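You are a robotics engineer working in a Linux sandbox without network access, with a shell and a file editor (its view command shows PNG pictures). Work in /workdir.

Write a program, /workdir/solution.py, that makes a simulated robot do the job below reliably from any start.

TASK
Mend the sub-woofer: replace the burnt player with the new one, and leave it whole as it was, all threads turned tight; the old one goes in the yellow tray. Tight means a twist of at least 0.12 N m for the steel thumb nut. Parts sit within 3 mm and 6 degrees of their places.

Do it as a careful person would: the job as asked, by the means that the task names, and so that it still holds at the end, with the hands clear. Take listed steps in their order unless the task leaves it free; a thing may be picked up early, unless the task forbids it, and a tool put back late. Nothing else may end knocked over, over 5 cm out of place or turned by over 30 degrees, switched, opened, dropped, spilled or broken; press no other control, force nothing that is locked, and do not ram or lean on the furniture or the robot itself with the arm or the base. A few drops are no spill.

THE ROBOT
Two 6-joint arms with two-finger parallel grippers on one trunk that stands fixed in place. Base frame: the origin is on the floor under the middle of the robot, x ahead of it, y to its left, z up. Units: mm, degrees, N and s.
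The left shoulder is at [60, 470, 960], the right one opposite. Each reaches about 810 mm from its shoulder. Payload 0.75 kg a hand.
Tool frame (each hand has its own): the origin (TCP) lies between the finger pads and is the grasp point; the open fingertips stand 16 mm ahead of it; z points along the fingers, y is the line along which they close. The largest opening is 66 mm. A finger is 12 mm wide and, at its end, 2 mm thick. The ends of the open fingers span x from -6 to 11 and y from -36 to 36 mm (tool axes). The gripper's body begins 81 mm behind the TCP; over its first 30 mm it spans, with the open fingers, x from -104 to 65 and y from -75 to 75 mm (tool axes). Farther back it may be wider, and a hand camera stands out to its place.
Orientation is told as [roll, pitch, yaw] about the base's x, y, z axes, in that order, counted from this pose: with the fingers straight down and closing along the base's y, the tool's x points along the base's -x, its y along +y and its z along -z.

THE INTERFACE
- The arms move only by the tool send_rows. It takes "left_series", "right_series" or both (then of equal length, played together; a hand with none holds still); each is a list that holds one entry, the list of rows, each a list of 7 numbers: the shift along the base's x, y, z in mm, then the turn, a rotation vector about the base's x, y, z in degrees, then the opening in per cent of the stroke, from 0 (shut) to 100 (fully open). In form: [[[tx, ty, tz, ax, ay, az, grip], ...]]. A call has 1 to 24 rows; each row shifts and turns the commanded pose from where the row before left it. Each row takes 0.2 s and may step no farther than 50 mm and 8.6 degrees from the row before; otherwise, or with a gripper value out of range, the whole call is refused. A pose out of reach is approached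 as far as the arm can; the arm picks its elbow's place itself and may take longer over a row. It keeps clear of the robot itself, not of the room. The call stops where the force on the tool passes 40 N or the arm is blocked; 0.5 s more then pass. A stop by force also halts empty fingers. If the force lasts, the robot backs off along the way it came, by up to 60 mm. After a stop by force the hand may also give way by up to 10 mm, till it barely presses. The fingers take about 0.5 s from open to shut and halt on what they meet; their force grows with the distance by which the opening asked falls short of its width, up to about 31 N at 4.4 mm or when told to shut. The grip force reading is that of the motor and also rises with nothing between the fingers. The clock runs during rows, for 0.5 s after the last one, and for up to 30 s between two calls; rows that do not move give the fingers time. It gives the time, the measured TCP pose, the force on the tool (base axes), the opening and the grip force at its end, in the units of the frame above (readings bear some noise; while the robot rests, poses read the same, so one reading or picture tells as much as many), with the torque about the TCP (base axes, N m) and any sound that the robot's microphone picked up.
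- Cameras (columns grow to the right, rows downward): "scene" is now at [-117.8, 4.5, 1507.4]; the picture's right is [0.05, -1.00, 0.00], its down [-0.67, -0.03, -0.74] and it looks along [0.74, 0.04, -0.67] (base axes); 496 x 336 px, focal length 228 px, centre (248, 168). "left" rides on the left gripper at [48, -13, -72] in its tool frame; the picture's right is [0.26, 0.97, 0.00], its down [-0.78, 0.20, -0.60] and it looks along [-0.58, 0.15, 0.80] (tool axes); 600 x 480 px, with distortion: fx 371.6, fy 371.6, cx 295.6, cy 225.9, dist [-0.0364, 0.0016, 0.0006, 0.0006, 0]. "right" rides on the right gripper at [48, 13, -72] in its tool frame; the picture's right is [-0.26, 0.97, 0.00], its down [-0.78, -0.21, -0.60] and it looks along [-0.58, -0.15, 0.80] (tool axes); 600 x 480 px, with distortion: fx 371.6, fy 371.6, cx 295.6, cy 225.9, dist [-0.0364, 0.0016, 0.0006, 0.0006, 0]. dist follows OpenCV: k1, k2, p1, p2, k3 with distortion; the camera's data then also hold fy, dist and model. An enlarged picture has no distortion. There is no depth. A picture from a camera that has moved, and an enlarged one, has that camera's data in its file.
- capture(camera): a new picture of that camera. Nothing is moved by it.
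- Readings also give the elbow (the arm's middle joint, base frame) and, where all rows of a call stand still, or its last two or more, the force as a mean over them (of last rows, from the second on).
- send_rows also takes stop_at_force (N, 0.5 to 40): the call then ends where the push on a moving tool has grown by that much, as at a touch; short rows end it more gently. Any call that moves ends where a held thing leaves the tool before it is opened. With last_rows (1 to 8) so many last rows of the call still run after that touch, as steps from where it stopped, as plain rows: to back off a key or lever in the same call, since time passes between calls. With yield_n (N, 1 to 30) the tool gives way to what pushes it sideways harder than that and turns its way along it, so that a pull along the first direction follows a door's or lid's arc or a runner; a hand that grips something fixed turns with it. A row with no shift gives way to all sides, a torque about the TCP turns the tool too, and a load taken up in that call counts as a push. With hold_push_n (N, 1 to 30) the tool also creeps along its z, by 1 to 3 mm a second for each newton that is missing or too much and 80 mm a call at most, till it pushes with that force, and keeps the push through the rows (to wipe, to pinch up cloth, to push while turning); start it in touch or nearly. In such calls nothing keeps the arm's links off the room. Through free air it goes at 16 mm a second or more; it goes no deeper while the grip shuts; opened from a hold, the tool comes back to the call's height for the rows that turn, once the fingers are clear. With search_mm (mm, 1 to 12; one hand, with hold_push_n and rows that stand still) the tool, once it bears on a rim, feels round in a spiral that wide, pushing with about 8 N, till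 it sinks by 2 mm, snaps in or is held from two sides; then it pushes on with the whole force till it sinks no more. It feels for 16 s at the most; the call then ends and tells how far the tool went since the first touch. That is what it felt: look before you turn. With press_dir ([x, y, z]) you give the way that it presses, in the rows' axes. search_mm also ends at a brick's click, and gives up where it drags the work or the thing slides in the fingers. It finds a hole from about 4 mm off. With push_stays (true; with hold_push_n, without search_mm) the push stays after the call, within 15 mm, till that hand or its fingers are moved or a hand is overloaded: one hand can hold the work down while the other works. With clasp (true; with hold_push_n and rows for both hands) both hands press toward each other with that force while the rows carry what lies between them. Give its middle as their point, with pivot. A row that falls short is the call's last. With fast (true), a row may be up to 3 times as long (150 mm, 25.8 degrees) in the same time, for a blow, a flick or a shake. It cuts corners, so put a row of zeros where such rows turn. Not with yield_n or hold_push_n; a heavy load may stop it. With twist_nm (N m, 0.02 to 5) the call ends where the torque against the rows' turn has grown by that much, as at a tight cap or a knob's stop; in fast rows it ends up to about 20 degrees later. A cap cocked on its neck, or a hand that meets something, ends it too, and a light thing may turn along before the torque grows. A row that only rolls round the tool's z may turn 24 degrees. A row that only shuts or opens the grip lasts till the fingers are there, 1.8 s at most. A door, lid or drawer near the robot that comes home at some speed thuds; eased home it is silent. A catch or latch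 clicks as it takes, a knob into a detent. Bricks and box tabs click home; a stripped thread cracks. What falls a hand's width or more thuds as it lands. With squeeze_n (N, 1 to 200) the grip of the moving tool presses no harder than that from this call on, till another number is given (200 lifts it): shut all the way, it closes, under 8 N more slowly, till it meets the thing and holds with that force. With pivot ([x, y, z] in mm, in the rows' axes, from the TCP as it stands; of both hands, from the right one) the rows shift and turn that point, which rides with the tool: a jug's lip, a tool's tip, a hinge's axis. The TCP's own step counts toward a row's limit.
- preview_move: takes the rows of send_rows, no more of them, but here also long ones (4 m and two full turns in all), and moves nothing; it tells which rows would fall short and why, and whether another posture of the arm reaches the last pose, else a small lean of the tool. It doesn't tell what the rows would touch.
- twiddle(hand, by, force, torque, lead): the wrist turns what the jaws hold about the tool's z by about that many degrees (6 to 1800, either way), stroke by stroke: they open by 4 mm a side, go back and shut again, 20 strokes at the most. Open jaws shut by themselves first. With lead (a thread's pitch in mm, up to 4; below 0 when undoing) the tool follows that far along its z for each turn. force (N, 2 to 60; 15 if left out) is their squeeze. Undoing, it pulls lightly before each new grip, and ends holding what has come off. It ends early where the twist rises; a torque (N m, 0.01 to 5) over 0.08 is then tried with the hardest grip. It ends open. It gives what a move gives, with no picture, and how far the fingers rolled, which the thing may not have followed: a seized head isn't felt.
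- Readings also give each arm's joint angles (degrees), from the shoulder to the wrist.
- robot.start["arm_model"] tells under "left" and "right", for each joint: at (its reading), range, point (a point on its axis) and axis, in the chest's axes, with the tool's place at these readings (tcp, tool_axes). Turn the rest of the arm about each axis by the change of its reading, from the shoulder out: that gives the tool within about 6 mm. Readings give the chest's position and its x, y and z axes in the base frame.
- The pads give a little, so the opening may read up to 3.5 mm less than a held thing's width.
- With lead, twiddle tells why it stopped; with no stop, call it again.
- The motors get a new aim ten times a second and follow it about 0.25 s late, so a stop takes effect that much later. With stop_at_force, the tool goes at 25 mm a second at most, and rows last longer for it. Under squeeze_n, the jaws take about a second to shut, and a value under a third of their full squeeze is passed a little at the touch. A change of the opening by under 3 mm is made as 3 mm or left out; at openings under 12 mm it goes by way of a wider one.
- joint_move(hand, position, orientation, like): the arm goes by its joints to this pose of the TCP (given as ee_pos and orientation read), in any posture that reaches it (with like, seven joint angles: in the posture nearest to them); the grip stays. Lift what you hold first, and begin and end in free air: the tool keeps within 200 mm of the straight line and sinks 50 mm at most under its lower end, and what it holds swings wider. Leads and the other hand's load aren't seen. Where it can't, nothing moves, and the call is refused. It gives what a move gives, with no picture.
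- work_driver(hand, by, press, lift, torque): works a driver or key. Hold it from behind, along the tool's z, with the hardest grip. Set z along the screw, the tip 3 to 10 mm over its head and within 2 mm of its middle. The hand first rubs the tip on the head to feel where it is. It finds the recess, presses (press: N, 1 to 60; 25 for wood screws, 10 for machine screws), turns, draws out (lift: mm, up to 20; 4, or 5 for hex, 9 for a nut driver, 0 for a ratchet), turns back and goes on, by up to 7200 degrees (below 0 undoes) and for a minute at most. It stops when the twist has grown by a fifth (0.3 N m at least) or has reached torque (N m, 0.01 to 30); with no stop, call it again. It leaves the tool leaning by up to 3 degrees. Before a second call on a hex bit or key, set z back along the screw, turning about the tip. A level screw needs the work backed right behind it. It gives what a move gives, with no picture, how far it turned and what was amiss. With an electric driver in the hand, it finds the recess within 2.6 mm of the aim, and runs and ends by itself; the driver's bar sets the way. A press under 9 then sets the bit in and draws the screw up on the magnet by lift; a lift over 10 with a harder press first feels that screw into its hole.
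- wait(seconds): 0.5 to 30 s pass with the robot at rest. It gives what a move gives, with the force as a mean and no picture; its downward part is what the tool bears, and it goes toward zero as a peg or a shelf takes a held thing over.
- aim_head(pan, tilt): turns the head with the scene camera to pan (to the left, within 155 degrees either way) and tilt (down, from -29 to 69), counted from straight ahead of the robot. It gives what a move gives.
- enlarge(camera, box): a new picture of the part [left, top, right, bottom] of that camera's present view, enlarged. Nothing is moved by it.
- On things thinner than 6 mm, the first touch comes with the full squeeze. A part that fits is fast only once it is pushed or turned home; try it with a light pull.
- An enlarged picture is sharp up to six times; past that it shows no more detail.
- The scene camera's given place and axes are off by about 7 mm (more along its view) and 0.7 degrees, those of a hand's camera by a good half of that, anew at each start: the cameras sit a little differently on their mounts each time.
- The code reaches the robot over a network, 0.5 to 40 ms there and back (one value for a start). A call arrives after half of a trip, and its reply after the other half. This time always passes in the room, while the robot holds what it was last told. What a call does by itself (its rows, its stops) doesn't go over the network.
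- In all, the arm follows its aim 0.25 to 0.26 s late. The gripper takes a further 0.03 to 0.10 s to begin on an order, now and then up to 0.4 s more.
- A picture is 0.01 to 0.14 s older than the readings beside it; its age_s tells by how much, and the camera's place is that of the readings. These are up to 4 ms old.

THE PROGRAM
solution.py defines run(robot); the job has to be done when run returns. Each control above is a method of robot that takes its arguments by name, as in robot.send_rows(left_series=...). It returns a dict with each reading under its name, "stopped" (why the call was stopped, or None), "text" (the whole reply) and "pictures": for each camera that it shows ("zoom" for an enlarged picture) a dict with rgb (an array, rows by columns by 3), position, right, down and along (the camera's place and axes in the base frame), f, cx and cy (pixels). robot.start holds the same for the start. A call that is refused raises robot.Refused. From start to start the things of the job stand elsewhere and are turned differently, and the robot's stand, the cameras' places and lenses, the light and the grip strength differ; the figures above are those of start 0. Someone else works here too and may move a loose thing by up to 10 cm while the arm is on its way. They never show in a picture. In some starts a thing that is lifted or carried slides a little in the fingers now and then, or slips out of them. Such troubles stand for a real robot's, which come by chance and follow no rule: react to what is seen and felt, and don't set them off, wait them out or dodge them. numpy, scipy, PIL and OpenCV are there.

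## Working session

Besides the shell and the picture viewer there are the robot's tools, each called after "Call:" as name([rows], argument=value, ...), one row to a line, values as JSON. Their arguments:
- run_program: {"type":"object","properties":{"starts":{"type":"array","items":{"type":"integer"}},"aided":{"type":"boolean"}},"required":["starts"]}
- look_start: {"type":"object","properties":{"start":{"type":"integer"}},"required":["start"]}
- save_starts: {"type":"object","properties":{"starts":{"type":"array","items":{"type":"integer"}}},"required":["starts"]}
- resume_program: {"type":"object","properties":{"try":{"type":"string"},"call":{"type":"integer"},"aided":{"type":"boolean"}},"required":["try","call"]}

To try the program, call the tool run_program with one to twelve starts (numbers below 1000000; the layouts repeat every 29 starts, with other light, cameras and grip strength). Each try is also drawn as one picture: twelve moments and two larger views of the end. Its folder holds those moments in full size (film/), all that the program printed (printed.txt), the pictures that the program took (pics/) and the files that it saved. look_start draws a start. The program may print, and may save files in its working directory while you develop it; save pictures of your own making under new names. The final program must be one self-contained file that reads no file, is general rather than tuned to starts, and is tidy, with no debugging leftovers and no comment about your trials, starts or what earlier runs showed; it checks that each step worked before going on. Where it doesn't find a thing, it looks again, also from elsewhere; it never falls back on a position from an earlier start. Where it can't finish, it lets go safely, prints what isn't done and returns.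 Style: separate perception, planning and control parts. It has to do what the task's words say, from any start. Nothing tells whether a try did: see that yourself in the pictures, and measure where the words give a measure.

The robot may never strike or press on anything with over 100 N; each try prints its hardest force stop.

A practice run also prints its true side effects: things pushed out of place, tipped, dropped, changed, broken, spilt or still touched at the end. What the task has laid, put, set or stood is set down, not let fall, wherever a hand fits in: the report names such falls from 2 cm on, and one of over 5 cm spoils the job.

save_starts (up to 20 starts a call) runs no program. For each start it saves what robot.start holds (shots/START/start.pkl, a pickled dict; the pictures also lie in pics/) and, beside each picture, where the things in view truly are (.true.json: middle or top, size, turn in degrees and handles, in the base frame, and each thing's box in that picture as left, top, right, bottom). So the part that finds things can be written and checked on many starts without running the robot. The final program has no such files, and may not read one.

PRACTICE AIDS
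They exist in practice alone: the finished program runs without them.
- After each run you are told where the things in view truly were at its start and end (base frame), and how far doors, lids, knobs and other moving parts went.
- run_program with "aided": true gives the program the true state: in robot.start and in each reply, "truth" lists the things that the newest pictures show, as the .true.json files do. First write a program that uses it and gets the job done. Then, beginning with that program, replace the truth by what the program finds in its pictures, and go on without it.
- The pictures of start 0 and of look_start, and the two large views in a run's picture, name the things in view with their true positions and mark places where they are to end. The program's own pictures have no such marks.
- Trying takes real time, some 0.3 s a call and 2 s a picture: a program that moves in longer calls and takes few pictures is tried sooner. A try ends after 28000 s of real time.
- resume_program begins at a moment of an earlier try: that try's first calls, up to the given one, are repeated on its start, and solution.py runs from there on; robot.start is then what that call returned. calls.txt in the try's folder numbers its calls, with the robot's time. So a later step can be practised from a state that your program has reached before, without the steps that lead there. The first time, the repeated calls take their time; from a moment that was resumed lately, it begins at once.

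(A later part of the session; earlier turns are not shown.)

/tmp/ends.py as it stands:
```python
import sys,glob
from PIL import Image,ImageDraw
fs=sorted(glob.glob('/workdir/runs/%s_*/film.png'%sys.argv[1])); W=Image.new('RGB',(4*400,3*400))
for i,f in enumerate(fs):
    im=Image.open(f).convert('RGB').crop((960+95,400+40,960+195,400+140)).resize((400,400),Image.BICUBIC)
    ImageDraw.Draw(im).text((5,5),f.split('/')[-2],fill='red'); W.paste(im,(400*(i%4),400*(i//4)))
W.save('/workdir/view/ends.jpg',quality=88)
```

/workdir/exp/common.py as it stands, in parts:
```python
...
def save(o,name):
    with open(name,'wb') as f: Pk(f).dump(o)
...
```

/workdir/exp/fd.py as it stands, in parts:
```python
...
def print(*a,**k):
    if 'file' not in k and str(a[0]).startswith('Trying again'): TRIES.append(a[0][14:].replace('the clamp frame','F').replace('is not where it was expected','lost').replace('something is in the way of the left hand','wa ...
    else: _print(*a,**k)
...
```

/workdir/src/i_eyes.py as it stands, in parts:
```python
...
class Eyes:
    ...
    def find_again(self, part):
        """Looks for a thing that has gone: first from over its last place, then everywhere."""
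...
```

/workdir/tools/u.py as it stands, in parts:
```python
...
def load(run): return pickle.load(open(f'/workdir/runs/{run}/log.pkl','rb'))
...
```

Call:
run_program(starts=[5018,5020,5022,5024,5026,5028,5030,5032,5034,5036,5038,5040])

```text
start 5018: the program ran to its end; ended at 2112 s after 1464 calls; force stops 0; side effects: none; picture: runs/069_start5018/film.png
truly, at the start (base frame, mm): new player middle [567.0, -189.0, 756.0], turned 73.0 degrees; sub-woofer face panel middle [445.0, -50.0, 870.0], turned -90.0 degrees; black control knob middle [369.0, -12.0, 890.0], turned -90.0 degrees; black control knob middle [405.0, -12.0, 890.0], turned -90.0 degrees; burnt player middle [415.0, -88.0, 866.0], turned -90.0 degrees; yellow tray top [404.0, -205.0, 744.0], turned 178.0 degrees; small sub-woofer middle [445.0, -50.0, 817.0], turned -90.0 degrees; yellow tray middle [404.0, -205.0, 751.0], turned 178.0 degrees; rear right speaker middle [525.0, 325.0, 792.0], turned -90.0 degrees; sub-woofer leaflet middle [716.0, 114.0, 873.0], turned -101.0 degrees
truly, at the end (base frame, mm): new player middle [418.0, -86.0, 866.0], turned -98.0 degrees; clamp frame middle [418.0, -85.0, 862.0], turned -98.0 degrees; steel thumb nut middle [471.0, -93.0, 870.0], turned 6.0 degrees; sub-woofer face panel middle [453.0, -52.0, 870.0], turned -98.0 degrees; black control knob middle [383.0, -4.0, 890.0], turned -97.0 degrees; black control knob middle [419.0, -9.0, 890.0], turned -97.0 degrees; black control knob middle [454.0, -14.0, 890.0], turned -100.0 degrees; burnt player middle [401.0, -205.0, 760.0], turned -92.0 degrees; yellow tray top [404.0, -205.0, 744.0], turned 178.0 degrees; yellow audio lead middle [333.0, 502.0, 742.0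]; red audio lead middle [405.0, 515.0, 743.0]; purple jack plug middle [280.0, 614.0, 746.0], turned -180.0 degrees; yellow jack plug middle [315.0, 613.0, 746.0], turned -178.0 degrees; yellow jack plug middle [350.0, 613.0, 746.0], turned -1.0 degrees; front right speaker middle [525.0, 420.0, 792.0], turned -90.0 degrees; red jack plug middle [387.0, 613.0, 746.0], turned -180.0 degrees
Tightened thumb nut 2 to 0.15 N m.
Tightened thumb nut 1 to 0.25 N m.
Tightened thumb nut 2 to 0.17 N m.
The sub-woofer is mended.

start 5020: the program ran to its end; ended at 1872 s after 1204 calls; force stops 0; side effects: none; picture: runs/069_start5020/film.png
truly, at the start (base frame, mm): new player middle [504.0, 4.0, 756.0], turned -113.0 degrees; clamp frame middle [365.0, 112.0, 861.0], turned -90.0 degrees; sub-woofer face panel middle [395.0, 150.0, 870.0], turned -90.0 degrees; black control knob middle [319.0, 188.0, 890.0], turned -90.0 degrees; black control knob middle [355.0, 188.0, 890.0], turned -90.0 degrees; black control knob middle [391.0, 188.0, 890.0], turned -90.0 degrees; burnt player middle [365.0, 112.0, 866.0], turned -90.0 degrees; yellow tray top [325.0, -16.0, 744.0], turned -100.0 degrees; yellow tray middle [325.0, -16.0, 751.0], turned -100.0 degrees; small sub-woofer middle [395.0, 150.0, 817.0], turned -90.0 degrees
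truly, at the end (base frame, mm): new player middle [362.0, 110.0, 866.0], turned -91.0 degrees; clamp frame middle [362.0, 111.0, 861.0], turned -91.0 degrees; sub-woofer face panel middle [393.0, 147.0, 870.0], turned -91.0 degrees; black control knob middle [318.0, 187.0, 890.0], turned -92.0 degrees; black control knob middle [354.0, 186.0, 890.0], turned -90.0 degrees; black control knob middle [390.0, 186.0, 890.0], turned -92.0 degrees; burnt player middle [318.0, -18.0, 760.0], turned 169.0 degrees; yellow tray top [325.0, -16.0, 744.0], turned -100.0 degrees; rear right speaker middle [475.0, 525.0, 792.0], turned -90.0 degrees; front right speaker middle [475.0, 620.0, 792.0], turned -90.0 degrees; small sub-woofer middle [393.0, 147.0, 817.0], turned -91.0 degrees; yellow audio lead middle [282.0, 703.0, 742.0]
Tightened thumb nut 2 to 0.21 N m.
Tightened thumb nut 1 to 0.28 N m.
Tightened thumb nut 2 to 0.25 N m.
The sub-woofer is mended.

start 5022: the program ran to its end; ended at 1989 s after 1252 calls; force stops 0; side effects: none; picture: runs/069_start5022/film.png
truly, at the start (base frame, mm): new player middle [528.0, -114.0, 756.0], turned 152.0 degrees; sub-woofer face panel middle [445.0, 50.0, 870.0], turned -90.0 degrees; black control knob middle [369.0, 88.0, 890.0], turned -90.0 degrees; black control knob middle [405.0, 88.0, 890.0], turned -90.0 degrees; black control knob middle [441.0, 88.0, 890.0], turned -90.0 degrees; burnt player middle [415.0, 12.0, 866.0], turned -90.0 degrees; yellow tray top [383.0, -112.0, 744.0], turned -4.0 degrees; small sub-woofer middle [445.0, 50.0, 817.0], turned -90.0 degrees; yellow tray middle [383.0, -112.0, 751.0], turned -4.0 degrees; rear right speaker middle [525.0, 425.0, 792.0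], turned -90.0 degrees
truly, at the end (base frame, mm): new player middle [412.0, 24.0, 866.0], turned -96.0 degrees; clamp frame middle [411.0, 25.0, 861.0], turned -96.0 degrees; sub-woofer face panel middle [446.0, 58.0, 870.0], turned -96.0 degrees; black control knob middle [375.0, 104.0, 890.0], turned -122.0 degrees; black control knob middle [410.0, 100.0, 890.0], turned -97.0 degrees; black control knob middle [446.0, 96.0, 890.0], turned -98.0 degrees; burnt player middle [381.0, -115.0, 760.0], turned -94.0 degrees; yellow tray top [383.0, -112.0, 744.0], turned -4.0 degrees; yellow audio lead middle [333.0, 602.0, 742.0]; rear right speaker middle [525.0, 425.0, 792.0], turned -90.0 degrees; front right speaker middle [525.0, 520.0, 792.0], turned -90.0 degrees; red audio lead middle [405.0, 615.0, 743.0]
Tightened thumb nut 2 to 0.19 N m.
Tightened thumb nut 1 to 0.26 N m.
Tightened thumb nut 2 to 0.24 N m.
The sub-woofer is mended.

start 5024: the program ran to its end; ended at 1796 s after 1182 calls; force stops 0; side effects: none; picture: runs/069_start5024/film.png
truly, at the start (base frame, mm): new player middle [362.0, -96.0, 756.0], turned -117.0 degrees; clamp frame middle [365.0, 112.0, 861.0], turned -90.0 degrees; sub-woofer face panel middle [395.0, 150.0, 870.0], turned -90.0 degrees; black control knob middle [319.0, 188.0, 890.0], turned -90.0 degrees; black control knob middle [355.0, 188.0, 890.0], turned -90.0 degrees; black control knob middle [391.0, 188.0, 890.0], turned -90.0 degrees; burnt player middle [365.0, 112.0, 866.0], turned -90.0 degrees; yellow tray top [332.0, 7.0, 744.0], turned -9.0 degrees; yellow tray middle [332.0, 7.0, 751.0], turned -9.0 degrees; small sub-woofer middle [395.0, 150.0, 817.0], turned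 -90.0 degrees; rear right speaker middle [475.0, 525.0, 792.0], turned -90.0 degrees
truly, at the end (base frame, mm): new player middle [367.0, 104.0, 866.0], turned -90.0 degrees; clamp frame middle [366.0, 104.0, 861.0], turned -90.0 degrees; steel thumb nut middle [420.0, 104.0, 870.0], turned -127.0 degrees; sub-woofer face panel middle [397.0, 142.0, 870.0], turned -90.0 degrees; black control knob middle [321.0, 180.0, 890.0], turned -91.0 degrees; black control knob middle [357.0, 180.0, 890.0], turned -90.0 degrees; black control knob middle [393.0, 180.0, 890.0], turned -90.0 degrees; burnt player middle [332.0, 4.0, 760.0], turned -69.0 degrees; yellow tray top [332.0, 7.0, 744.0], turned -9.0 degrees; rear right speaker middle [475.0, 525.0, 792.0], turned -90.0 degrees; front right speaker middle [475.0, 620.0, 792.0], turned -90.0 degrees; small sub-woofer middle [397.0, 142.0, 817.0], turned -90.0 degrees; yellow audio lead middle [283.0, 702.0, 742.0]
Tightened thumb nut 2 to 0.18 N m.
Tightened thumb nut 1 to 0.24 N m.
Tightened thumb nut 2 to 0.22 N m.
The sub-woofer is mended.

start 5026: the program ran to its end; ended at 1494 s after 582 calls; force stops 0; side effects: sub cabinet was pushed out of place; picture: runs/069_start5026/film.png
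truly, at the start (base frame, mm): new player middle [481.0, -124.0, 756.0], turned -123.0 degrees; sub-woofer face panel middle [495.0, 100.0, 870.0], turned -90.0 degrees; black control knob middle [419.0, 138.0, 890.0], turned -90.0 degrees; black control knob middle [455.0, 138.0, 890.0], turned -90.0 degrees; black control knob middle [491.0, 138.0, 890.0], turned -90.0 degrees; burnt player middle [465.0, 62.0, 866.0], turned -90.0 degrees; yellow tray top [335.0, -75.0, 744.0], turned -99.0 degrees; yellow tray middle [335.0, -75.0, 751.0], turned -99.0 degrees; small sub-woofer middle [495.0, 100.0, 817.0], turned -90.0 degrees
truly, at the end (base frame, mm): new player middle [481.0, -124.0, 756.0], turned -123.0 degrees; clamp frame middle [394.0, 105.0, 861.0], turned -88.0 degrees; steel thumb nut middle [340.0, 103.0, 871.0], turned -88.0 degrees; steel thumb nut middle [446.0, 107.0, 871.0], turned -88.0 degrees; sub-woofer face panel middle [348.0, 362.0, 758.0], turned 92.0 degrees; burnt player middle [393.0, 105.0, 866.0], turned -88.0 degrees; yellow tray top [335.0, -75.0, 744.0], turned -99.0 degrees; yellow audio lead middle [383.0, 652.0, 742.0]; small sub-woofer middle [421.0, 144.0, 817.0], turned -88.0 degrees; rear right speaker middle [575.0, 475.0, 792.0], turned -90.0 degrees
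Trying again: the face panel is not where it was expected.
Trying again: the face panel was not found.
Trying again: the face panel is not where it was expected.
Trying again: the face panel was not found.
Trying again: the face panel is not where it was expected.
Trying again: the face panel was not found.
Trying again: the face panel is not where it was expected.
Trying again: the face panel was not found.
Trying again: the face panel is not where it was expected.
Stopped: the face panel was not found. Not done: lift off the face panel; undo thumb nut 1; undo thumb nut 2; lift off the clamp frame; put the burnt player in the tray; put in the new player; put back the clamp frame; screw on thumb nut 1; screw on thumb nut 2; tighten thumb nut 1; tighten thumb nut 2; press the face panel home; press knob 1 home; press knob 2 home; press knob 3 home; slide the sub-woofer back.

start 5028: the program ran to its end; ended at 1768 s after 1156 calls; force stops 0; side effects: none; picture: runs/069_start5028/film.png
truly, at the start (base frame, mm): new player middle [390.0, 305.0, 756.0], turned 7.0 degrees; sub-woofer face panel middle [495.0, 150.0, 870.0], turned -90.0 degrees; black control knob middle [419.0, 188.0, 890.0], turned -90.0 degrees; black control knob middle [491.0, 188.0, 890.0], turned -90.0 degrees; burnt player middle [465.0, 112.0, 866.0], turned -90.0 degrees; yellow tray top [397.0, -15.0, 744.0], turned -111.0 degrees; yellow tray middle [397.0, -15.0, 751.0], turned -111.0 degrees; small sub-woofer middle [495.0, 150.0, 817.0], turned -90.0 degrees
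truly, at the end (base frame, mm): new player middle [468.0, 110.0, 866.0], turned -86.0 degrees; clamp frame middle [468.0, 111.0, 861.0], turned -86.0 degrees; sub-woofer face panel middle [496.0, 149.0, 870.0], turned -87.0 degrees; black control knob middle [418.0, 183.0, 890.0], turned -87.0 degrees; black control knob middle [454.0, 185.0, 890.0], turned -87.0 degrees; black control knob middle [490.0, 187.0, 890.0], turned -87.0 degrees; burnt player middle [393.0, -15.0, 760.0], turned 157.0 degrees; yellow tray top [397.0, -15.0, 744.0], turned -111.0 degrees
Tightened thumb nut 2 to 0.15 N m.
Tightened thumb nut 1 to 0.25 N m.
Tightened thumb nut 2 to 0.78 N m.
The sub-woofer is mended.

start 5030: the program ran to its end; ended at 2147 s after 1440 calls; force stops 0; side effects: none; picture: runs/069_start5030/film.png
truly, at the start (base frame, mm): new player middle [313.0, 151.0, 756.0], turned 76.0 degrees; sub-woofer face panel middle [445.0, 0.0, 870.0], turned -90.0 degrees; black control knob middle [369.0, 38.0, 890.0], turned -90.0 degrees; black control knob middle [405.0, 38.0, 890.0], turned -90.0 degrees; black control knob middle [441.0, 38.0, 890.0], turned -90.0 degrees; burnt player middle [415.0, -38.0, 866.0], turned -90.0 degrees; yellow tray top [355.0, -202.0, 744.0], turned 134.0 degrees; yellow tray middle [355.0, -202.0, 751.0], turned 134.0 degrees; small sub-woofer middle [445.0, 0.0, 817.0], turned -90.0 degrees; rear right speaker middle [525.0, 375.0, 792.0], turned -90.0 degrees; front right speaker middle [525.0, 470.0, 792.0], turned -90.0 degrees; sub-woofer leaflet middle [728.0, 108.0, 873.0], turned -78.0 degrees
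truly, at the end (base frame, mm): new player middle [418.0, -41.0, 866.0], turned -85.0 degrees; clamp frame middle [419.0, -41.0, 861.0], turned -85.0 degrees; sub-woofer face panel middle [446.0, -1.0, 870.0], turned -85.0 degrees; black control knob middle [367.0, 30.0, 890.0], turned -60.0 degrees; black control knob middle [403.0, 33.0, 890.0], turned -85.0 degrees; black control knob middle [439.0, 37.0, 890.0], turned -87.0 degrees; burnt player middle [356.0, -201.0, 760.0], turned -135.0 degrees; yellow tray top [355.0, -202.0, 744.0], turned 134.0 degrees; yellow audio lead middle [332.0, 553.0, 742.0]; red audio lead middle [405.0, 565.0, 743.0]; front right speaker middle [525.0, 470.0, 792.0], turned -90.0 degrees; rear right speaker middle [525.0, 375.0, 792.0], turned -90.0 degrees; purple jack plug middle [280.0, 664.0, 746.0], turned -180.0 degrees; yellow jack plug middle [314.0, 664.0, 746.0], turned -178.0 degrees; yellow tray middle [355.0, -202.0, 751.0], turned 134.0 degrees; yellow jack plug middle [350.0, 664.0, 746.0], turned -1.0 degrees
Tightened thumb nut 2 to 0.16 N m.
Tightened thumb nut 1 to 0.25 N m.
Tightened thumb nut 2 to 0.58 N m.
The sub-woofer is mended.

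start 5032: the program ran to its end; ended at 1991 s after 1304 calls; force stops 0; side effects: none; picture: runs/069_start5032/film.png
truly, at the start (base frame, mm): new player middle [553.0, -35.0, 756.0], turned 156.0 degrees; sub-woofer face panel middle [495.0, 100.0, 870.0], turned -90.0 degrees; black control knob middle [419.0, 138.0, 890.0], turned -90.0 degrees; black control knob middle [455.0, 138.0, 890.0], turned -90.0 degrees; black control knob middle [491.0, 138.0, 890.0], turned -90.0 degrees; burnt player middle [465.0, 62.0, 866.0], turned -90.0 degrees; yellow tray top [359.0, -83.0, 744.0], turned -133.0 degrees; yellow tray middle [359.0, -83.0, 751.0], turned -133.0 degrees; small sub-woofer middle [495.0, 100.0, 817.0], turned -90.0 degrees; rear right speaker middle [575.0, 475.0, 792.0], turned -90.0 degrees
truly, at the end (base frame, mm): new player middle [464.0, 71.0, 866.0], turned -93.0 degrees; clamp frame middle [463.0, 72.0, 861.0], turned -93.0 degrees; sub-woofer face panel middle [496.0, 107.0, 870.0], turned -93.0 degrees; black control knob middle [422.0, 149.0, 890.0], turned -91.0 degrees; black control knob middle [458.0, 147.0, 890.0], turned -93.0 degrees; black control knob middle [494.0, 145.0, 890.0], turned -120.0 degrees; burnt player middle [358.0, -85.0, 760.0], turned 167.0 degrees; yellow tray top [359.0, -83.0, 744.0], turned -133.0 degrees; yellow audio lead middle [383.0, 652.0, 742.0]; rear right speaker middle [575.0, 475.0, 792.0], turned -90.0 degrees
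Tightened thumb nut 2 to 0.14 N m.
Tightened thumb nut 1 to 0.29 N m.
Tightened thumb nut 2 to 0.24 N m.
The sub-woofer is mended.

start 5034: the program ran to its end; ended at 1953 s after 1271 calls; force stops 0; side effects: none; picture: runs/069_start5034/film.png
truly, at the start (base frame, mm): new player middle [301.0, 18.0, 756.0], turned -92.0 degrees; clamp frame middle [365.0, 112.0, 861.0], turned -90.0 degrees; sub-woofer face panel middle [395.0, 150.0, 870.0], turned -90.0 degrees; black control knob middle [355.0, 188.0, 890.0], turned -90.0 degrees; black control knob middle [391.0, 188.0, 890.0], turned -90.0 degrees; burnt player middle [365.0, 112.0, 866.0], turned -90.0 degrees; yellow tray top [361.0, -67.0, 744.0], turned 3.0 degrees; yellow tray middle [361.0, -67.0, 751.0], turned 3.0 degrees; small sub-woofer middle [395.0, 150.0, 817.0], turned -90.0 degrees; rear right speaker middle [475.0, 525.0, 792.0], turned -90.0 degrees; sub-woofer leaflet middle [682.0, 285.0, 873.0], turned -82.0 degrees; front right speaker middle [475.0, 620.0, 792.0], turned -90.0 degrees
truly, at the end (base frame, mm): new player middle [366.0, 112.0, 866.0], turned -90.0 degrees; clamp frame middle [365.0, 113.0, 861.0], turned 90.0 degrees; sub-woofer face panel middle [395.0, 150.0, 870.0], turned -90.0 degrees; black control knob middle [319.0, 188.0, 890.0], turned -90.0 degrees; black control knob middle [355.0, 188.0, 890.0], turned -91.0 degrees; black control knob middle [391.0, 188.0, 890.0], turned -89.0 degrees; burnt player middle [357.0, -68.0, 760.0], turned -103.0 degrees; yellow tray top [361.0, -67.0, 744.0], turned 3.0 degrees; rear right speaker middle [475.0, 525.0, 792.0], turned -90.0 degrees; front right speaker middle [475.0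, 620.0, 792.0], turned -90.0 degrees; small sub-woofer middle [395.0, 150.0, 817.0], turned -90.0 degrees; yellow audio lead middle [282.0, 703.0, 742.0]
Trying again: the clamp frame does not sit in its place.
Trying again: the clamp frame does not come off.
Tightened thumb nut 2 to 0.16 N m.
Tightened thumb nut 1 to 0.29 N m.
Tightened thumb nut 2 to 0.24 N m.
The sub-woofer is mended.

start 5036: the program ran to its end; ended at 1930 s after 1253 calls; force stops 0; side effects: none; picture: runs/069_start5036/film.png
truly, at the start (base frame, mm): new player middle [549.0, -58.0, 756.0], turned -17.0 degrees; clamp frame middle [465.0, 62.0, 861.0], turned -90.0 degrees; sub-woofer face panel middle [495.0, 100.0, 870.0], turned -90.0 degrees; black control knob middle [419.0, 138.0, 890.0], turned -90.0 degrees; black control knob middle [455.0, 138.0, 890.0], turned -90.0 degrees; black control knob middle [491.0, 138.0, 890.0], turned -90.0 degrees; burnt player middle [465.0, 62.0, 866.0], turned -90.0 degrees; yellow tray top [314.0, -90.0, 744.0], turned -87.0 degrees; yellow tray middle [314.0, -90.0, 751.0], turned -87.0 degrees; small sub-woofer middle [495.0, 100.0, 817.0], turned -90.0 degrees
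truly, at the end (base frame, mm): new player middle [464.0, 73.0, 866.0], turned -95.0 degrees; clamp frame middle [463.0, 73.0, 861.0], turned -95.0 degrees; sub-woofer face panel middle [497.0, 108.0, 870.0], turned -95.0 degrees; black control knob middle [424.0, 152.0, 890.0], turned -98.0 degrees; black control knob middle [460.0, 149.0, 890.0], turned -96.0 degrees; black control knob middle [496.0, 146.0, 890.0], turned -95.0 degrees; burnt player middle [309.0, -92.0, 760.0], turned -178.0 degrees; yellow tray top [314.0, -90.0, 744.0], turned -87.0 degrees; yellow audio lead middle [382.0, 653.0, 742.0]; rear right speaker middle [575.0, 475.0, 792.0], turned -90.0 degrees
Tightened thumb nut 2 to 0.18 N m.
Tightened thumb nut 1 to 0.26 N m.
Tightened thumb nut 2 to 0.22 N m.
The sub-woofer is mended.

start 5038: the program ran to its end; ended at 1852 s after 1222 calls; force stops 0; side effects: none; picture: runs/069_start5038/film.png
truly, at the start (base frame, mm): new player middle [482.0, -175.0, 756.0], turned -75.0 degrees; sub-woofer face panel middle [445.0, 0.0, 870.0], turned -90.0 degrees; black control knob middle [369.0, 38.0, 890.0], turned -90.0 degrees; black control knob middle [405.0, 38.0, 890.0], turned -90.0 degrees; black control knob middle [441.0, 38.0, 890.0], turned -90.0 degrees; burnt player middle [415.0, -38.0, 866.0], turned -90.0 degrees; yellow tray top [353.0, -197.0, 744.0], turned -102.0 degrees; yellow tray middle [353.0, -197.0, 751.0], turned -102.0 degrees; small sub-woofer middle [445.0, 0.0, 817.0], turned -90.0 degrees
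truly, at the end (base frame, mm): new player middle [416.0, -40.0, 866.0], turned -86.0 degrees; clamp frame middle [415.0, -40.0, 861.0], turned -86.0 degrees; sub-woofer face panel middle [444.0, -1.0, 870.0], turned -87.0 degrees; black control knob middle [366.0, 33.0, 890.0], turned -86.0 degrees; black control knob middle [402.0, 35.0, 890.0], turned -88.0 degrees; black control knob middle [438.0, 37.0, 890.0], turned -89.0 degrees; burnt player middle [356.0, -195.0, 760.0], turned -12.0 degrees; yellow tray top [353.0, -197.0, 744.0], turned -102.0 degrees; yellow audio lead middle [333.0, 552.0, 742.0]; red audio lead middle [405.0, 565.0, 743.0]; front right speaker middle [525.0, 470.0, 792.0], turned -90.0 degrees; rear right speaker middle [525.0, 375.0, 792.0], turned -90.0 degrees; yellow tray middle [353.0, -197.0, 751.0], turned -102.0 degrees; test player middle [525.0, 583.0, 777.0], turned -90.0 degrees
Trying again: the face panel is not where it was expected.
Tightened thumb nut 2 to 0.15 N m.
Tightened thumb nut 1 to 0.23 N m.
Tightened thumb nut 2 to 0.23 N m.
The sub-woofer is mended.

start 5040: the program ran to its end; ended at 2056 s after 1341 calls; force stops 0; side effects: none; picture: runs/069_start5040/film.png
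truly, at the start (base frame, mm): new player middle [522.0, -98.0, 756.0], turned 114.0 degrees; sub-woofer face panel middle [495.0, 100.0, 870.0], turned -90.0 degrees; black control knob middle [419.0, 138.0, 890.0], turned -90.0 degrees; black control knob middle [455.0, 138.0, 890.0], turned -90.0 degrees; black control knob middle [491.0, 138.0, 890.0], turned -90.0 degrees; burnt player middle [465.0, 62.0, 866.0], turned -90.0 degrees; yellow tray top [342.0, -104.0, 744.0], turned -66.0 degrees; yellow tray middle [342.0, -104.0, 751.0], turned -66.0 degrees; small sub-woofer middle [495.0, 100.0, 817.0], turned -90.0 degrees
truly, at the end (base frame, mm): new player middle [464.0, 73.0, 866.0], turned -95.0 degrees; clamp frame middle [463.0, 74.0, 861.0], turned -95.0 degrees; steel thumb nut middle [517.0, 69.0, 870.0], turned -179.0 degrees; sub-woofer face panel middle [497.0, 108.0, 870.0], turned -95.0 degrees; black control knob middle [424.0, 153.0, 890.0], turned -107.0 degrees; black control knob middle [460.0, 150.0, 890.0], turned -96.0 degrees; black control knob middle [496.0, 147.0, 890.0], turned -96.0 degrees; burnt player middle [341.0, -106.0, 760.0], turned -157.0 degrees; yellow tray top [342.0, -104.0, 744.0], turned -67.0 degrees; yellow audio lead middle [382.0, 653.0, 742.0]; rear right speaker middle [575.0, 475.0, 792.0], turned -90.0 degrees
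Tightened thumb nut 2 to 0.15 N m.
Tightened thumb nut 1 to 0.21 N m.
Tightened thumb nut 2 to 0.25 N m.
The sub-woofer is mended.
```

```bash
cd /workdir && cmp solution.py old/final_069.py; python3 /tmp/ends.py 069; ls runs/069_start5026/pics | wc -l; ls runs/069_start5026/pics | sed -n 45,75p | tr '\n' ' '
```

```text
452
053_right.json 053_right.png 056_scene.json 056_scene.png 057_zoom.json 057_zoom.png 058_scene.json 058_scene.png 059_zoom.json 059_zoom.png 060_scene.json 060_scene.png 061_zoom.json 061_zoom.png 062_scene.json 062_scene.png 063_zoom.json 063_zoom.png 066_left.json 066_left.png 097_left.json 097_left.png 099_left.json 099_left.png 104_left.json 104_left.png 169_left.json 169_left.png 182_left.json 182_left.png 184_left.json 
```

View /workdir/view/ends.jpg

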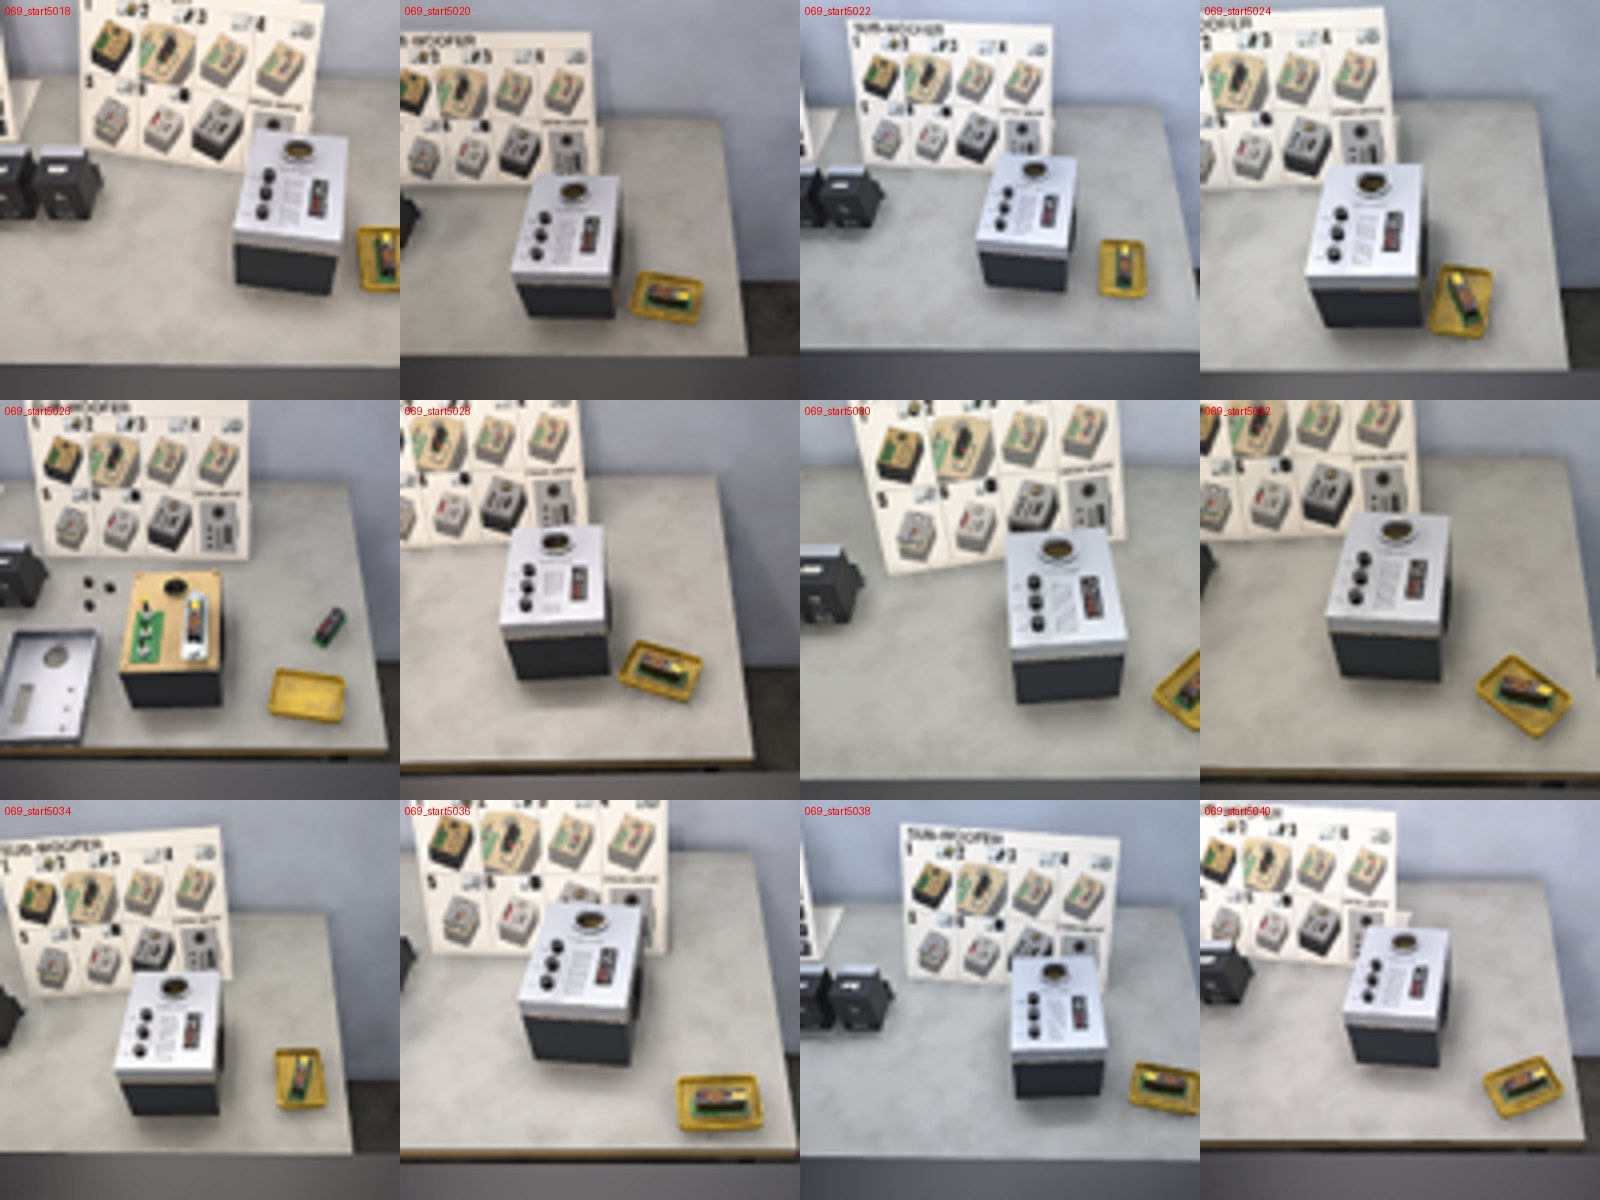

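```bash
cd /workdir
sed -n 1,75p src/e_model.py; cat exp/pd.py; python3 - <<'EOF'
import pickle,glob
s=pickle.load(open(sorted(glob.glob('/workdir/shots/*/start.pkl'))[0],'rb'))
m=s['arm_model']['left']
for j in (m['joints'] if 'joints' in m else m): print(j)
EOF
```

```text
# ======================================================================================
# Estimation: where the hands truly are
# ======================================================================================

class Kinematics:
    """One arm as its motors read it. Joint vectors leave out the seventh, fixed joint."""
    MOVING = [0, 1, 3, 4, 5, 6]

    def __init__(self, start, side):
        model = start["arm_model"][side]
        chest = pose(np.array(start["chest axes"], float).T, start["chest position"])
        self.home = np.array(model["at"])[self.MOVING]
        self.limits = np.array(model["range"])[self.MOVING]
        self.axes = unit(np.array(model["axis"])[self.MOVING] @ chest[:3, :3].T)
        self.points = apply(chest, np.array(model["point"])[self.MOVING])
        self.tool = chest @ pose(Rotation.from_matrix(np.array(model["tool_axes"]).T).as_matrix(), model["tcp"])
        self.shoulder, elbow, wrist = self.points[[1, 2, 4]]
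        self.hand_length = norm(self.tool[:3, 3] - wrist)
        self.full_reach = norm(elbow - self.shoulder) + norm(wrist - elbow)

    def chain(self, joints):
        """The tool's pose, and each joint's axis and a point on it."""
        T, axes, points = np.eye(4), [], []
        for axis, point, angle in zip(self.axes, self.points, joints - self.home):
            axes.append(T[:3, :3] @ axis)
            points.append(apply(T, point))
            R = turn(axis * angle)
            T = T @ pose(R, point - R @ point)
        return T @ self.tool, np.array(axes), np.array(points)

    def jacobian(self, joints):
        tool, axes, points = self.chain(joints)
        return np.r_[np.radians(np.cross(axes, tool[:3, 3] - points)).T, axes.T]

    def solve(self, goal, joints):
        for _ in range(40):
            error = gap(goal, self.chain(joints)[0])
            if norm(error) < .01:
                break
            J = self.jacobian(joints)
            step = np.linalg.solve(J.T @ J + 1e-3 * np.eye(6), J.T @ error)
            joints = joints + step / max(1, np.abs(step).max() / 12)
        return joints

    def wrist(self, tool):
        return tool[..., :3, 3] - self.hand_length * tool[..., :3, 2]

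    def slack(self, tool):
        """How much farther from the shoulder the wrist could still go."""
        return self.full_reach - np.linalg.norm(self.wrist(tool) - self.shoulder, axis=-1)

    def bend(self, tool):
        """The angle between forearm and hand. Near zero, the hand can only lean in the arm's own plane."""
        way = self.wrist(tool) - self.shoulder
        reach = np.linalg.norm(way, axis=-1, keepdims=True)
        pitch = np.arcsin(way[..., 2:] / reach) - np.arccos(np.minimum(reach / self.full_reach, 1))
        forearm = np.cos(pitch) * self.outward(self.wrist(tool)) + np.sin(pitch) * UP
        return np.degrees(np.arccos(np.clip((forearm * tool[..., :3, 2]).sum(-1), -1, 1)))

    def outward(self, place):
        return unit((place - self.shoulder) * (1, 1, 0))

    def bearing(self, place):
        away = place - self.shoulder
        return np.degrees(np.arctan2(away[..., 1], away[..., 0]))

    def roll(self, tool):
        """How far the hand is turned about its fingers from facing straight outward."""
        R = tool[..., :3, :3] @ FINGERS_DOWN
        yaw = np.degrees(np.arctan2(R[..., 1, 0] - R[..., 0, 1], R[..., 0, 0] + R[..., 1, 1]))
        return wrap(yaw - self.bearing(tool[..., :3, 3]))


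class Calibration:
    """A Kalman filter over both arms' errors and the sub-woofer's place, fed by the hand cameras.
STOP=5; ATTEMPTS=5; RNG=np.random.default_rng(); ARMED=[]
def after(job):
    for n in range(2):
        CTX.append('5'); say('STEP off'); ARMED[:]=[1]; job.attempt(job.park,job.bench.panel)
        CTX.append('16'); say('STEP on'); ARMED[:]=[1]; job.attempt(job.push_on,job.bench.panel,(12,0,32)); tru('panel')
    print('cycles done')
@hook(Hand,'come_down')
def _(f,h,way,aim):
    if h.load and ARMED and len(way)>14:
        B=inv(h.calibration.box()); T=inv(h.read)@h.load.pose; c=np.array([norm((B@w@T)[:2,3]) for w in way])
        if c.min()<45 and c.max()>170:
            ARMED.clear(); want=RNG.uniform(60,125) if RNG.random()<.75 else RNG.uniform(5,60)
            i=int(np.abs(c-want).argmin()) if want<60 else next(k for k in range(len(c)-1) if (c[k]-want)*(c[k+1]-want)<=0)
            if want>=60:
                i+=1; d=(want-c[i-1])/(c[i]-c[i-1]); way=list(way); step=gap(way[i],way[i-1])
                way[i-1:i+3]=[moved(way[i-1],step*(d+k)) for k in (-1,0,1,2)] if norm(gap(way[i-1],way[i-2])[:2])>20 or d>.5 else way[i-1:i+3]
            aims=[h.aim]+list(way[:i+3]); steps=[]; grips=[]
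            for k,(a,b) in enumerate(zip(aims,aims[1:])):
                s=split(gap(b,a),48); steps+=s; grips+=[h.grip if k<=i else 100.]*len(s)
            g=h.grip; say('** DROP at %.0f'%want)
            if len(steps)>20: h.send(steps[:-20],grips[:-20]); steps,grips=steps[-20:],grips[-20:]
            h.send(steps+[STILL]*4,grips+[100.]+[g]*3)
    return f(h,way,aim)
@hook(Eyes,'find_again')
def _(f,s,p):
    try: f(s,p)
    finally:
        t=[t for t in PX.truth or [] if p.name[-5:] in t['name'] and 'centre' in t]; B=inv(s.bench.woofer.pose)
        if p in s.bench.flat: say('** found',apply(B@p.pose,p.height/2*UP).round(),round(tilt(p.pose)),'true',*[(apply(B,t['centre']).round().tolist(),t.get('tilt')) for t in t])
_run=run
def run(robot):
    _run(robot); raise SystemExit('dev')
_say=say
def say(*a):
    if 'MISHAP' in str(a[0]): print('%4d %4.0f'%(PX.n,PX.t),*a,file=FULL,flush=True)
    else: _say(*a)
at
range
point
axis
slides
tcp
tool_axes
```

```bash
cd /workdir && ls runs/069_start5026/pics/*left.png | sed -n 14,32p | xargs -n1 basename | tr '\n' ' '; echo; sed -n '/^def report\|^def run/,$p' exp/common.py | head -50; grep -h "found" runs/064_*/full.txt | cut -c1-140
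```

```text
169_left.png 182_left.png 184_left.png 188_left.png 208_left.png 218_left.png 220_left.png 225_left.png 246_left.png 256_left.png 258_left.png 264_left.png 289_left.png 292_left.png 294_left.png 320_left.png 323_left.png 333_left.png 336_left.png 
def run(robot):
    global PX
    import io, zlib
    PX=Proxy(robot); first=0
    if STATE:
        job,first,PX.n=Un(io.BytesIO(zlib.decompress(STATE))).load()
        for h in job.hands.values():
            if h.side+'_ee_pos' in robot.start: h.note(robot.start)
        job.planner.shunned=[]; job.bench.flat=[job.bench.panel,job.bench.frame]
        fresh=Bench(job.eyes.calibration)
        for a,b in zip([job.bench.woofer]+job.bench.parts,[fresh.woofer]+fresh.parts):
            a.__dict__={**b.__dict__,**{k:v for k,v in a.__dict__.items() if k in('carrier','local','seated')}}
    else: job=Job(PX)
    try:
        for k,(name,f,a) in enumerate(job.steps()):
            if k<first: continue
            if k>=STOP: break
            CTX.append(str(k)); say('STEP',k,name)
            job.attempt(f,*a) if hasattr(job,'attempt') else f(*a)
            save((job,k+1,PX.n),'state%d.pkl'%(k+1))
        CTX.append('x'); say('END'); after(job)
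    except Exception: print(''.join(traceback.format_exc().splitlines(True)[-1 if isinstance(sys.exc_info()[1],Mishap) else -7:]))
    finally: save(LOG,'log.pkl')
 326  456 ** found [-12.   8. 145.] 0 true ([-15.0, 12.0, 145.0], 1)
 440  895   ** MISHAP the face panel was not found ['attempt', 'find_again', 'seek']
 440  895 ** found [ -3.  13. 208.] 1 true ([-33.0, 124.0, 90.0], 48)
 512 1533   ** MISHAP the face panel was not found ['attempt', 'find_again', 'seek']
 512 1533 ** found [ -3.  13. 208.] 1 true ([-33.0, 124.0, 90.0], 48)
 319  691   ** MISHAP the face panel was not found ['attempt', 'find_again', 'seek']
 319  691 ** found [-36. 211. 214.] 1 true ([-30.0, 313.0, 19.0], 177)
 386 1152   ** MISHAP the face panel was not found ['attempt', 'find_again', 'seek']
 386 1152 ** found [-36. 211. 214.] 1 true ([-30.0, 313.0, 19.0], 177)
 283  478 ** found [-14. 118.  91.] 48 true ([-13.0, 118.0, 90.0], 48)
 403  934   ** MISHAP the face panel was not found ['attempt', 'find_again', 'seek']
 403  934 ** found [ -6.  23. 206.] 1 true ([-13.0, 113.0, 92.0], 51)
 475 1540   ** MISHAP the face panel was not found ['attempt', 'find_again', 'seek']
 475 1540 ** found [ -6.  23. 206.] 1 true ([-13.0, 113.0, 92.0], 51)
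 309  674   ** MISHAP the face panel was not found ['attempt', 'find_again', 'seek']
 309  674 ** found [ -9. 194. 203.] 1 true ([-6.0, 292.0, 18.0], 177)
 376 1094   ** MISHAP the face panel was not found ['attempt', 'find_again', 'seek']
 376 1094 ** found [ -9. 194. 203.] 1 true ([-6.0, 292.0, 18.0], 177)
 314  710   ** MISHAP the face panel was not found ['attempt', 'find_again', 'seek']
 314  710 ** found [ -4.  31. 199.] 2 true ([-25.0, 121.0, 91.0], 48)
 386 1245   ** MISHAP the face panel was not found ['attempt', 'find_again', 'seek']
 386 1245 ** found [ -4.  31. 199.] 2 true ([-25.0, 121.0, 91.0], 48)
 395  812   ** MISHAP the face panel was not found ['attempt', 'find_again', 'seek']
 395  812 ** found [  0. 188. 207.] 2 true ([-13.0, 328.0, 31.0], 163)
 453  937   ** MISHAP the new player was not found ['park', 'review', 'seek']
 511 1057   ** MISHAP the new player was not found ['park', 'review', 'seek']
 294  414 ** found [ -4.  -6. 141.] 4 true ([-4.0, -8.0, 142.0], 4)
 356  544 ** found [ -9. 156.  83.] 36 true ([-0.0, 157.0, 76.0], 35)
 515  804 ** found [-12. 117.  90.] 48 true ([-10.0, 116.0, 91.0], 48)
 568  925 ** found [-12.  10. 145.] 0 true ([-12.0, 8.0, 145.0], 1)
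 315  691   ** MISHAP the face panel was not found ['attempt', 'find_again', 'seek']
 315  691 ** found [-23. 174. 208.] 1 true ([-39.0, 284.0, 26.0], 176)
 382 1171   ** MISHAP the face panel was not found ['attempt', 'find_again', 'seek']
 382 1171 ** found [-23. 174. 208.] 1 true ([-39.0, 284.0, 26.0], 176)
 257  381 ** found [ -0. -11. 137.] 5 true ([-4.0, -5.0, 142.0], 6)
 317  513 ** found [ 41. 135.  84.] 37 true ([39.0, 143.0, 80.0], 37)
 538 1104   ** MISHAP the face panel was not found ['attempt', 'find_again', 'seek']
 538 1104 ** found [ 12. 151. 209.] 2 true ([44.0, 267.0, 19.0], 177)
 610 1716   ** MISHAP the face panel was not found ['attempt', 'find_again', 'seek']
 610 1716 ** found [ 12. 151. 209.] 2 true ([44.0, 267.0, 19.0], 177)
 391  800   ** MISHAP the face panel was not found ['attempt', 'find_again', 'seek']
 391  800 ** found [ 28. 176. 203.] 2 true ([33.0, 286.0, 25.0], 175)
 458 1368   ** MISHAP the face panel was not found ['attempt', 'find_again', 'seek']
 458 1368 ** found [ 28. 176. 203.] 2 true ([33.0, 286.0, 25.0], 175)
 268  406 ** found [-17. 120.  90.] 48 true ([-15.0, 120.0, 91.0], 48)
 329  543 ** found [-28. 159.  73.] 34 true ([-30.0, 157.0, 76.0], 35)
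 549 1105   ** MISHAP the face panel was not found ['attempt', 'find_again', 'seek']
 549 1105 ** found [-11. 190. 202.] 2 true ([-90.0, 291.0, 22.0], 173)
 616 1720   ** MISHAP the face panel was not found ['attempt', 'find_again', 'seek']
 616 1720 ** found [-11. 190. 202.] 2 true ([-90.0, 291.0, 22.0], 173)
 295  437 ** found [-99.  89.  89.] 44 true ([-105.0, 87.0, 88.0], 44)
 419  789 ** found [-21. 125.  91.] 48 true ([-25.0, 123.0, 91.0], 48)
 582 1038 ** found [-64.  95.  98.] 40 true ([-68.0, 95.0, 98.0], 40)
 640 1186 ** found [-51. 102.  93.] 44 true ([-55.0, 102.0, 88.0], 45)
```

```bash
cd /workdir && python3 - <<'EOF'
import pickle,glob
from PIL import Image
s=pickle.load(open(sorted(glob.glob('/workdir/shots/*/start.pkl'))[0],'rb'))
m=s['arm_model']['left']
for k in ('at','range','point','axis'): print(k,m[k])
ims=[Image.open('runs/069_start5026/pics/%s_left.png'%n) for n in (320,323,333,336)]
o=Image.new('RGB',(1200,960))
for i,im in enumerate(ims): o.paste(im,(600*(i%2),480*(i//2)))
o.save('view/a.jpg',quality=88)
EOF
ls runs/069_start5026/pics/*left.png | sed -n 33,45p | xargs -n1 basename | tr '\n' ' '
```

```text
at [50.26, 6.94, 0.01, 81.95, -0.02, 91.88, 49.97]
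range [[-175.0, 175.0], [-104.0, 70.0], [0.0, 0.0], [2.0, 178.0], [-175.0, 175.0], [-105.0, 126.0], [-175.0, 175.0]]
point [[60.0, 470.0, -48.1], [60.0, 470.0, 0.0], [60.0, 470.0, 0.0], [121.0, 396.7, 290.6], [248.8, 242.9, 294.5], [312.7, 166.0, 296.4], [311.8, 167.1, 191.7]]
axis [[0.0, 0.0, -1.0], [0.769, 0.6393, 0.0], [0.0, 0.0, 0.0], [0.769, 0.6393, 0.0], [-0.6392, 0.7688, -0.0194], [0.769, 0.6393, 0.0003], [0.0084, -0.0105, 0.9999]]
339_left.png 343_left.png 350_left.png 359_left.png 363_left.png 365_left.png 368_left.png 393_left.png 396_left.png 405_left.png 408_left.png 412_left.png 415_left.png 
```

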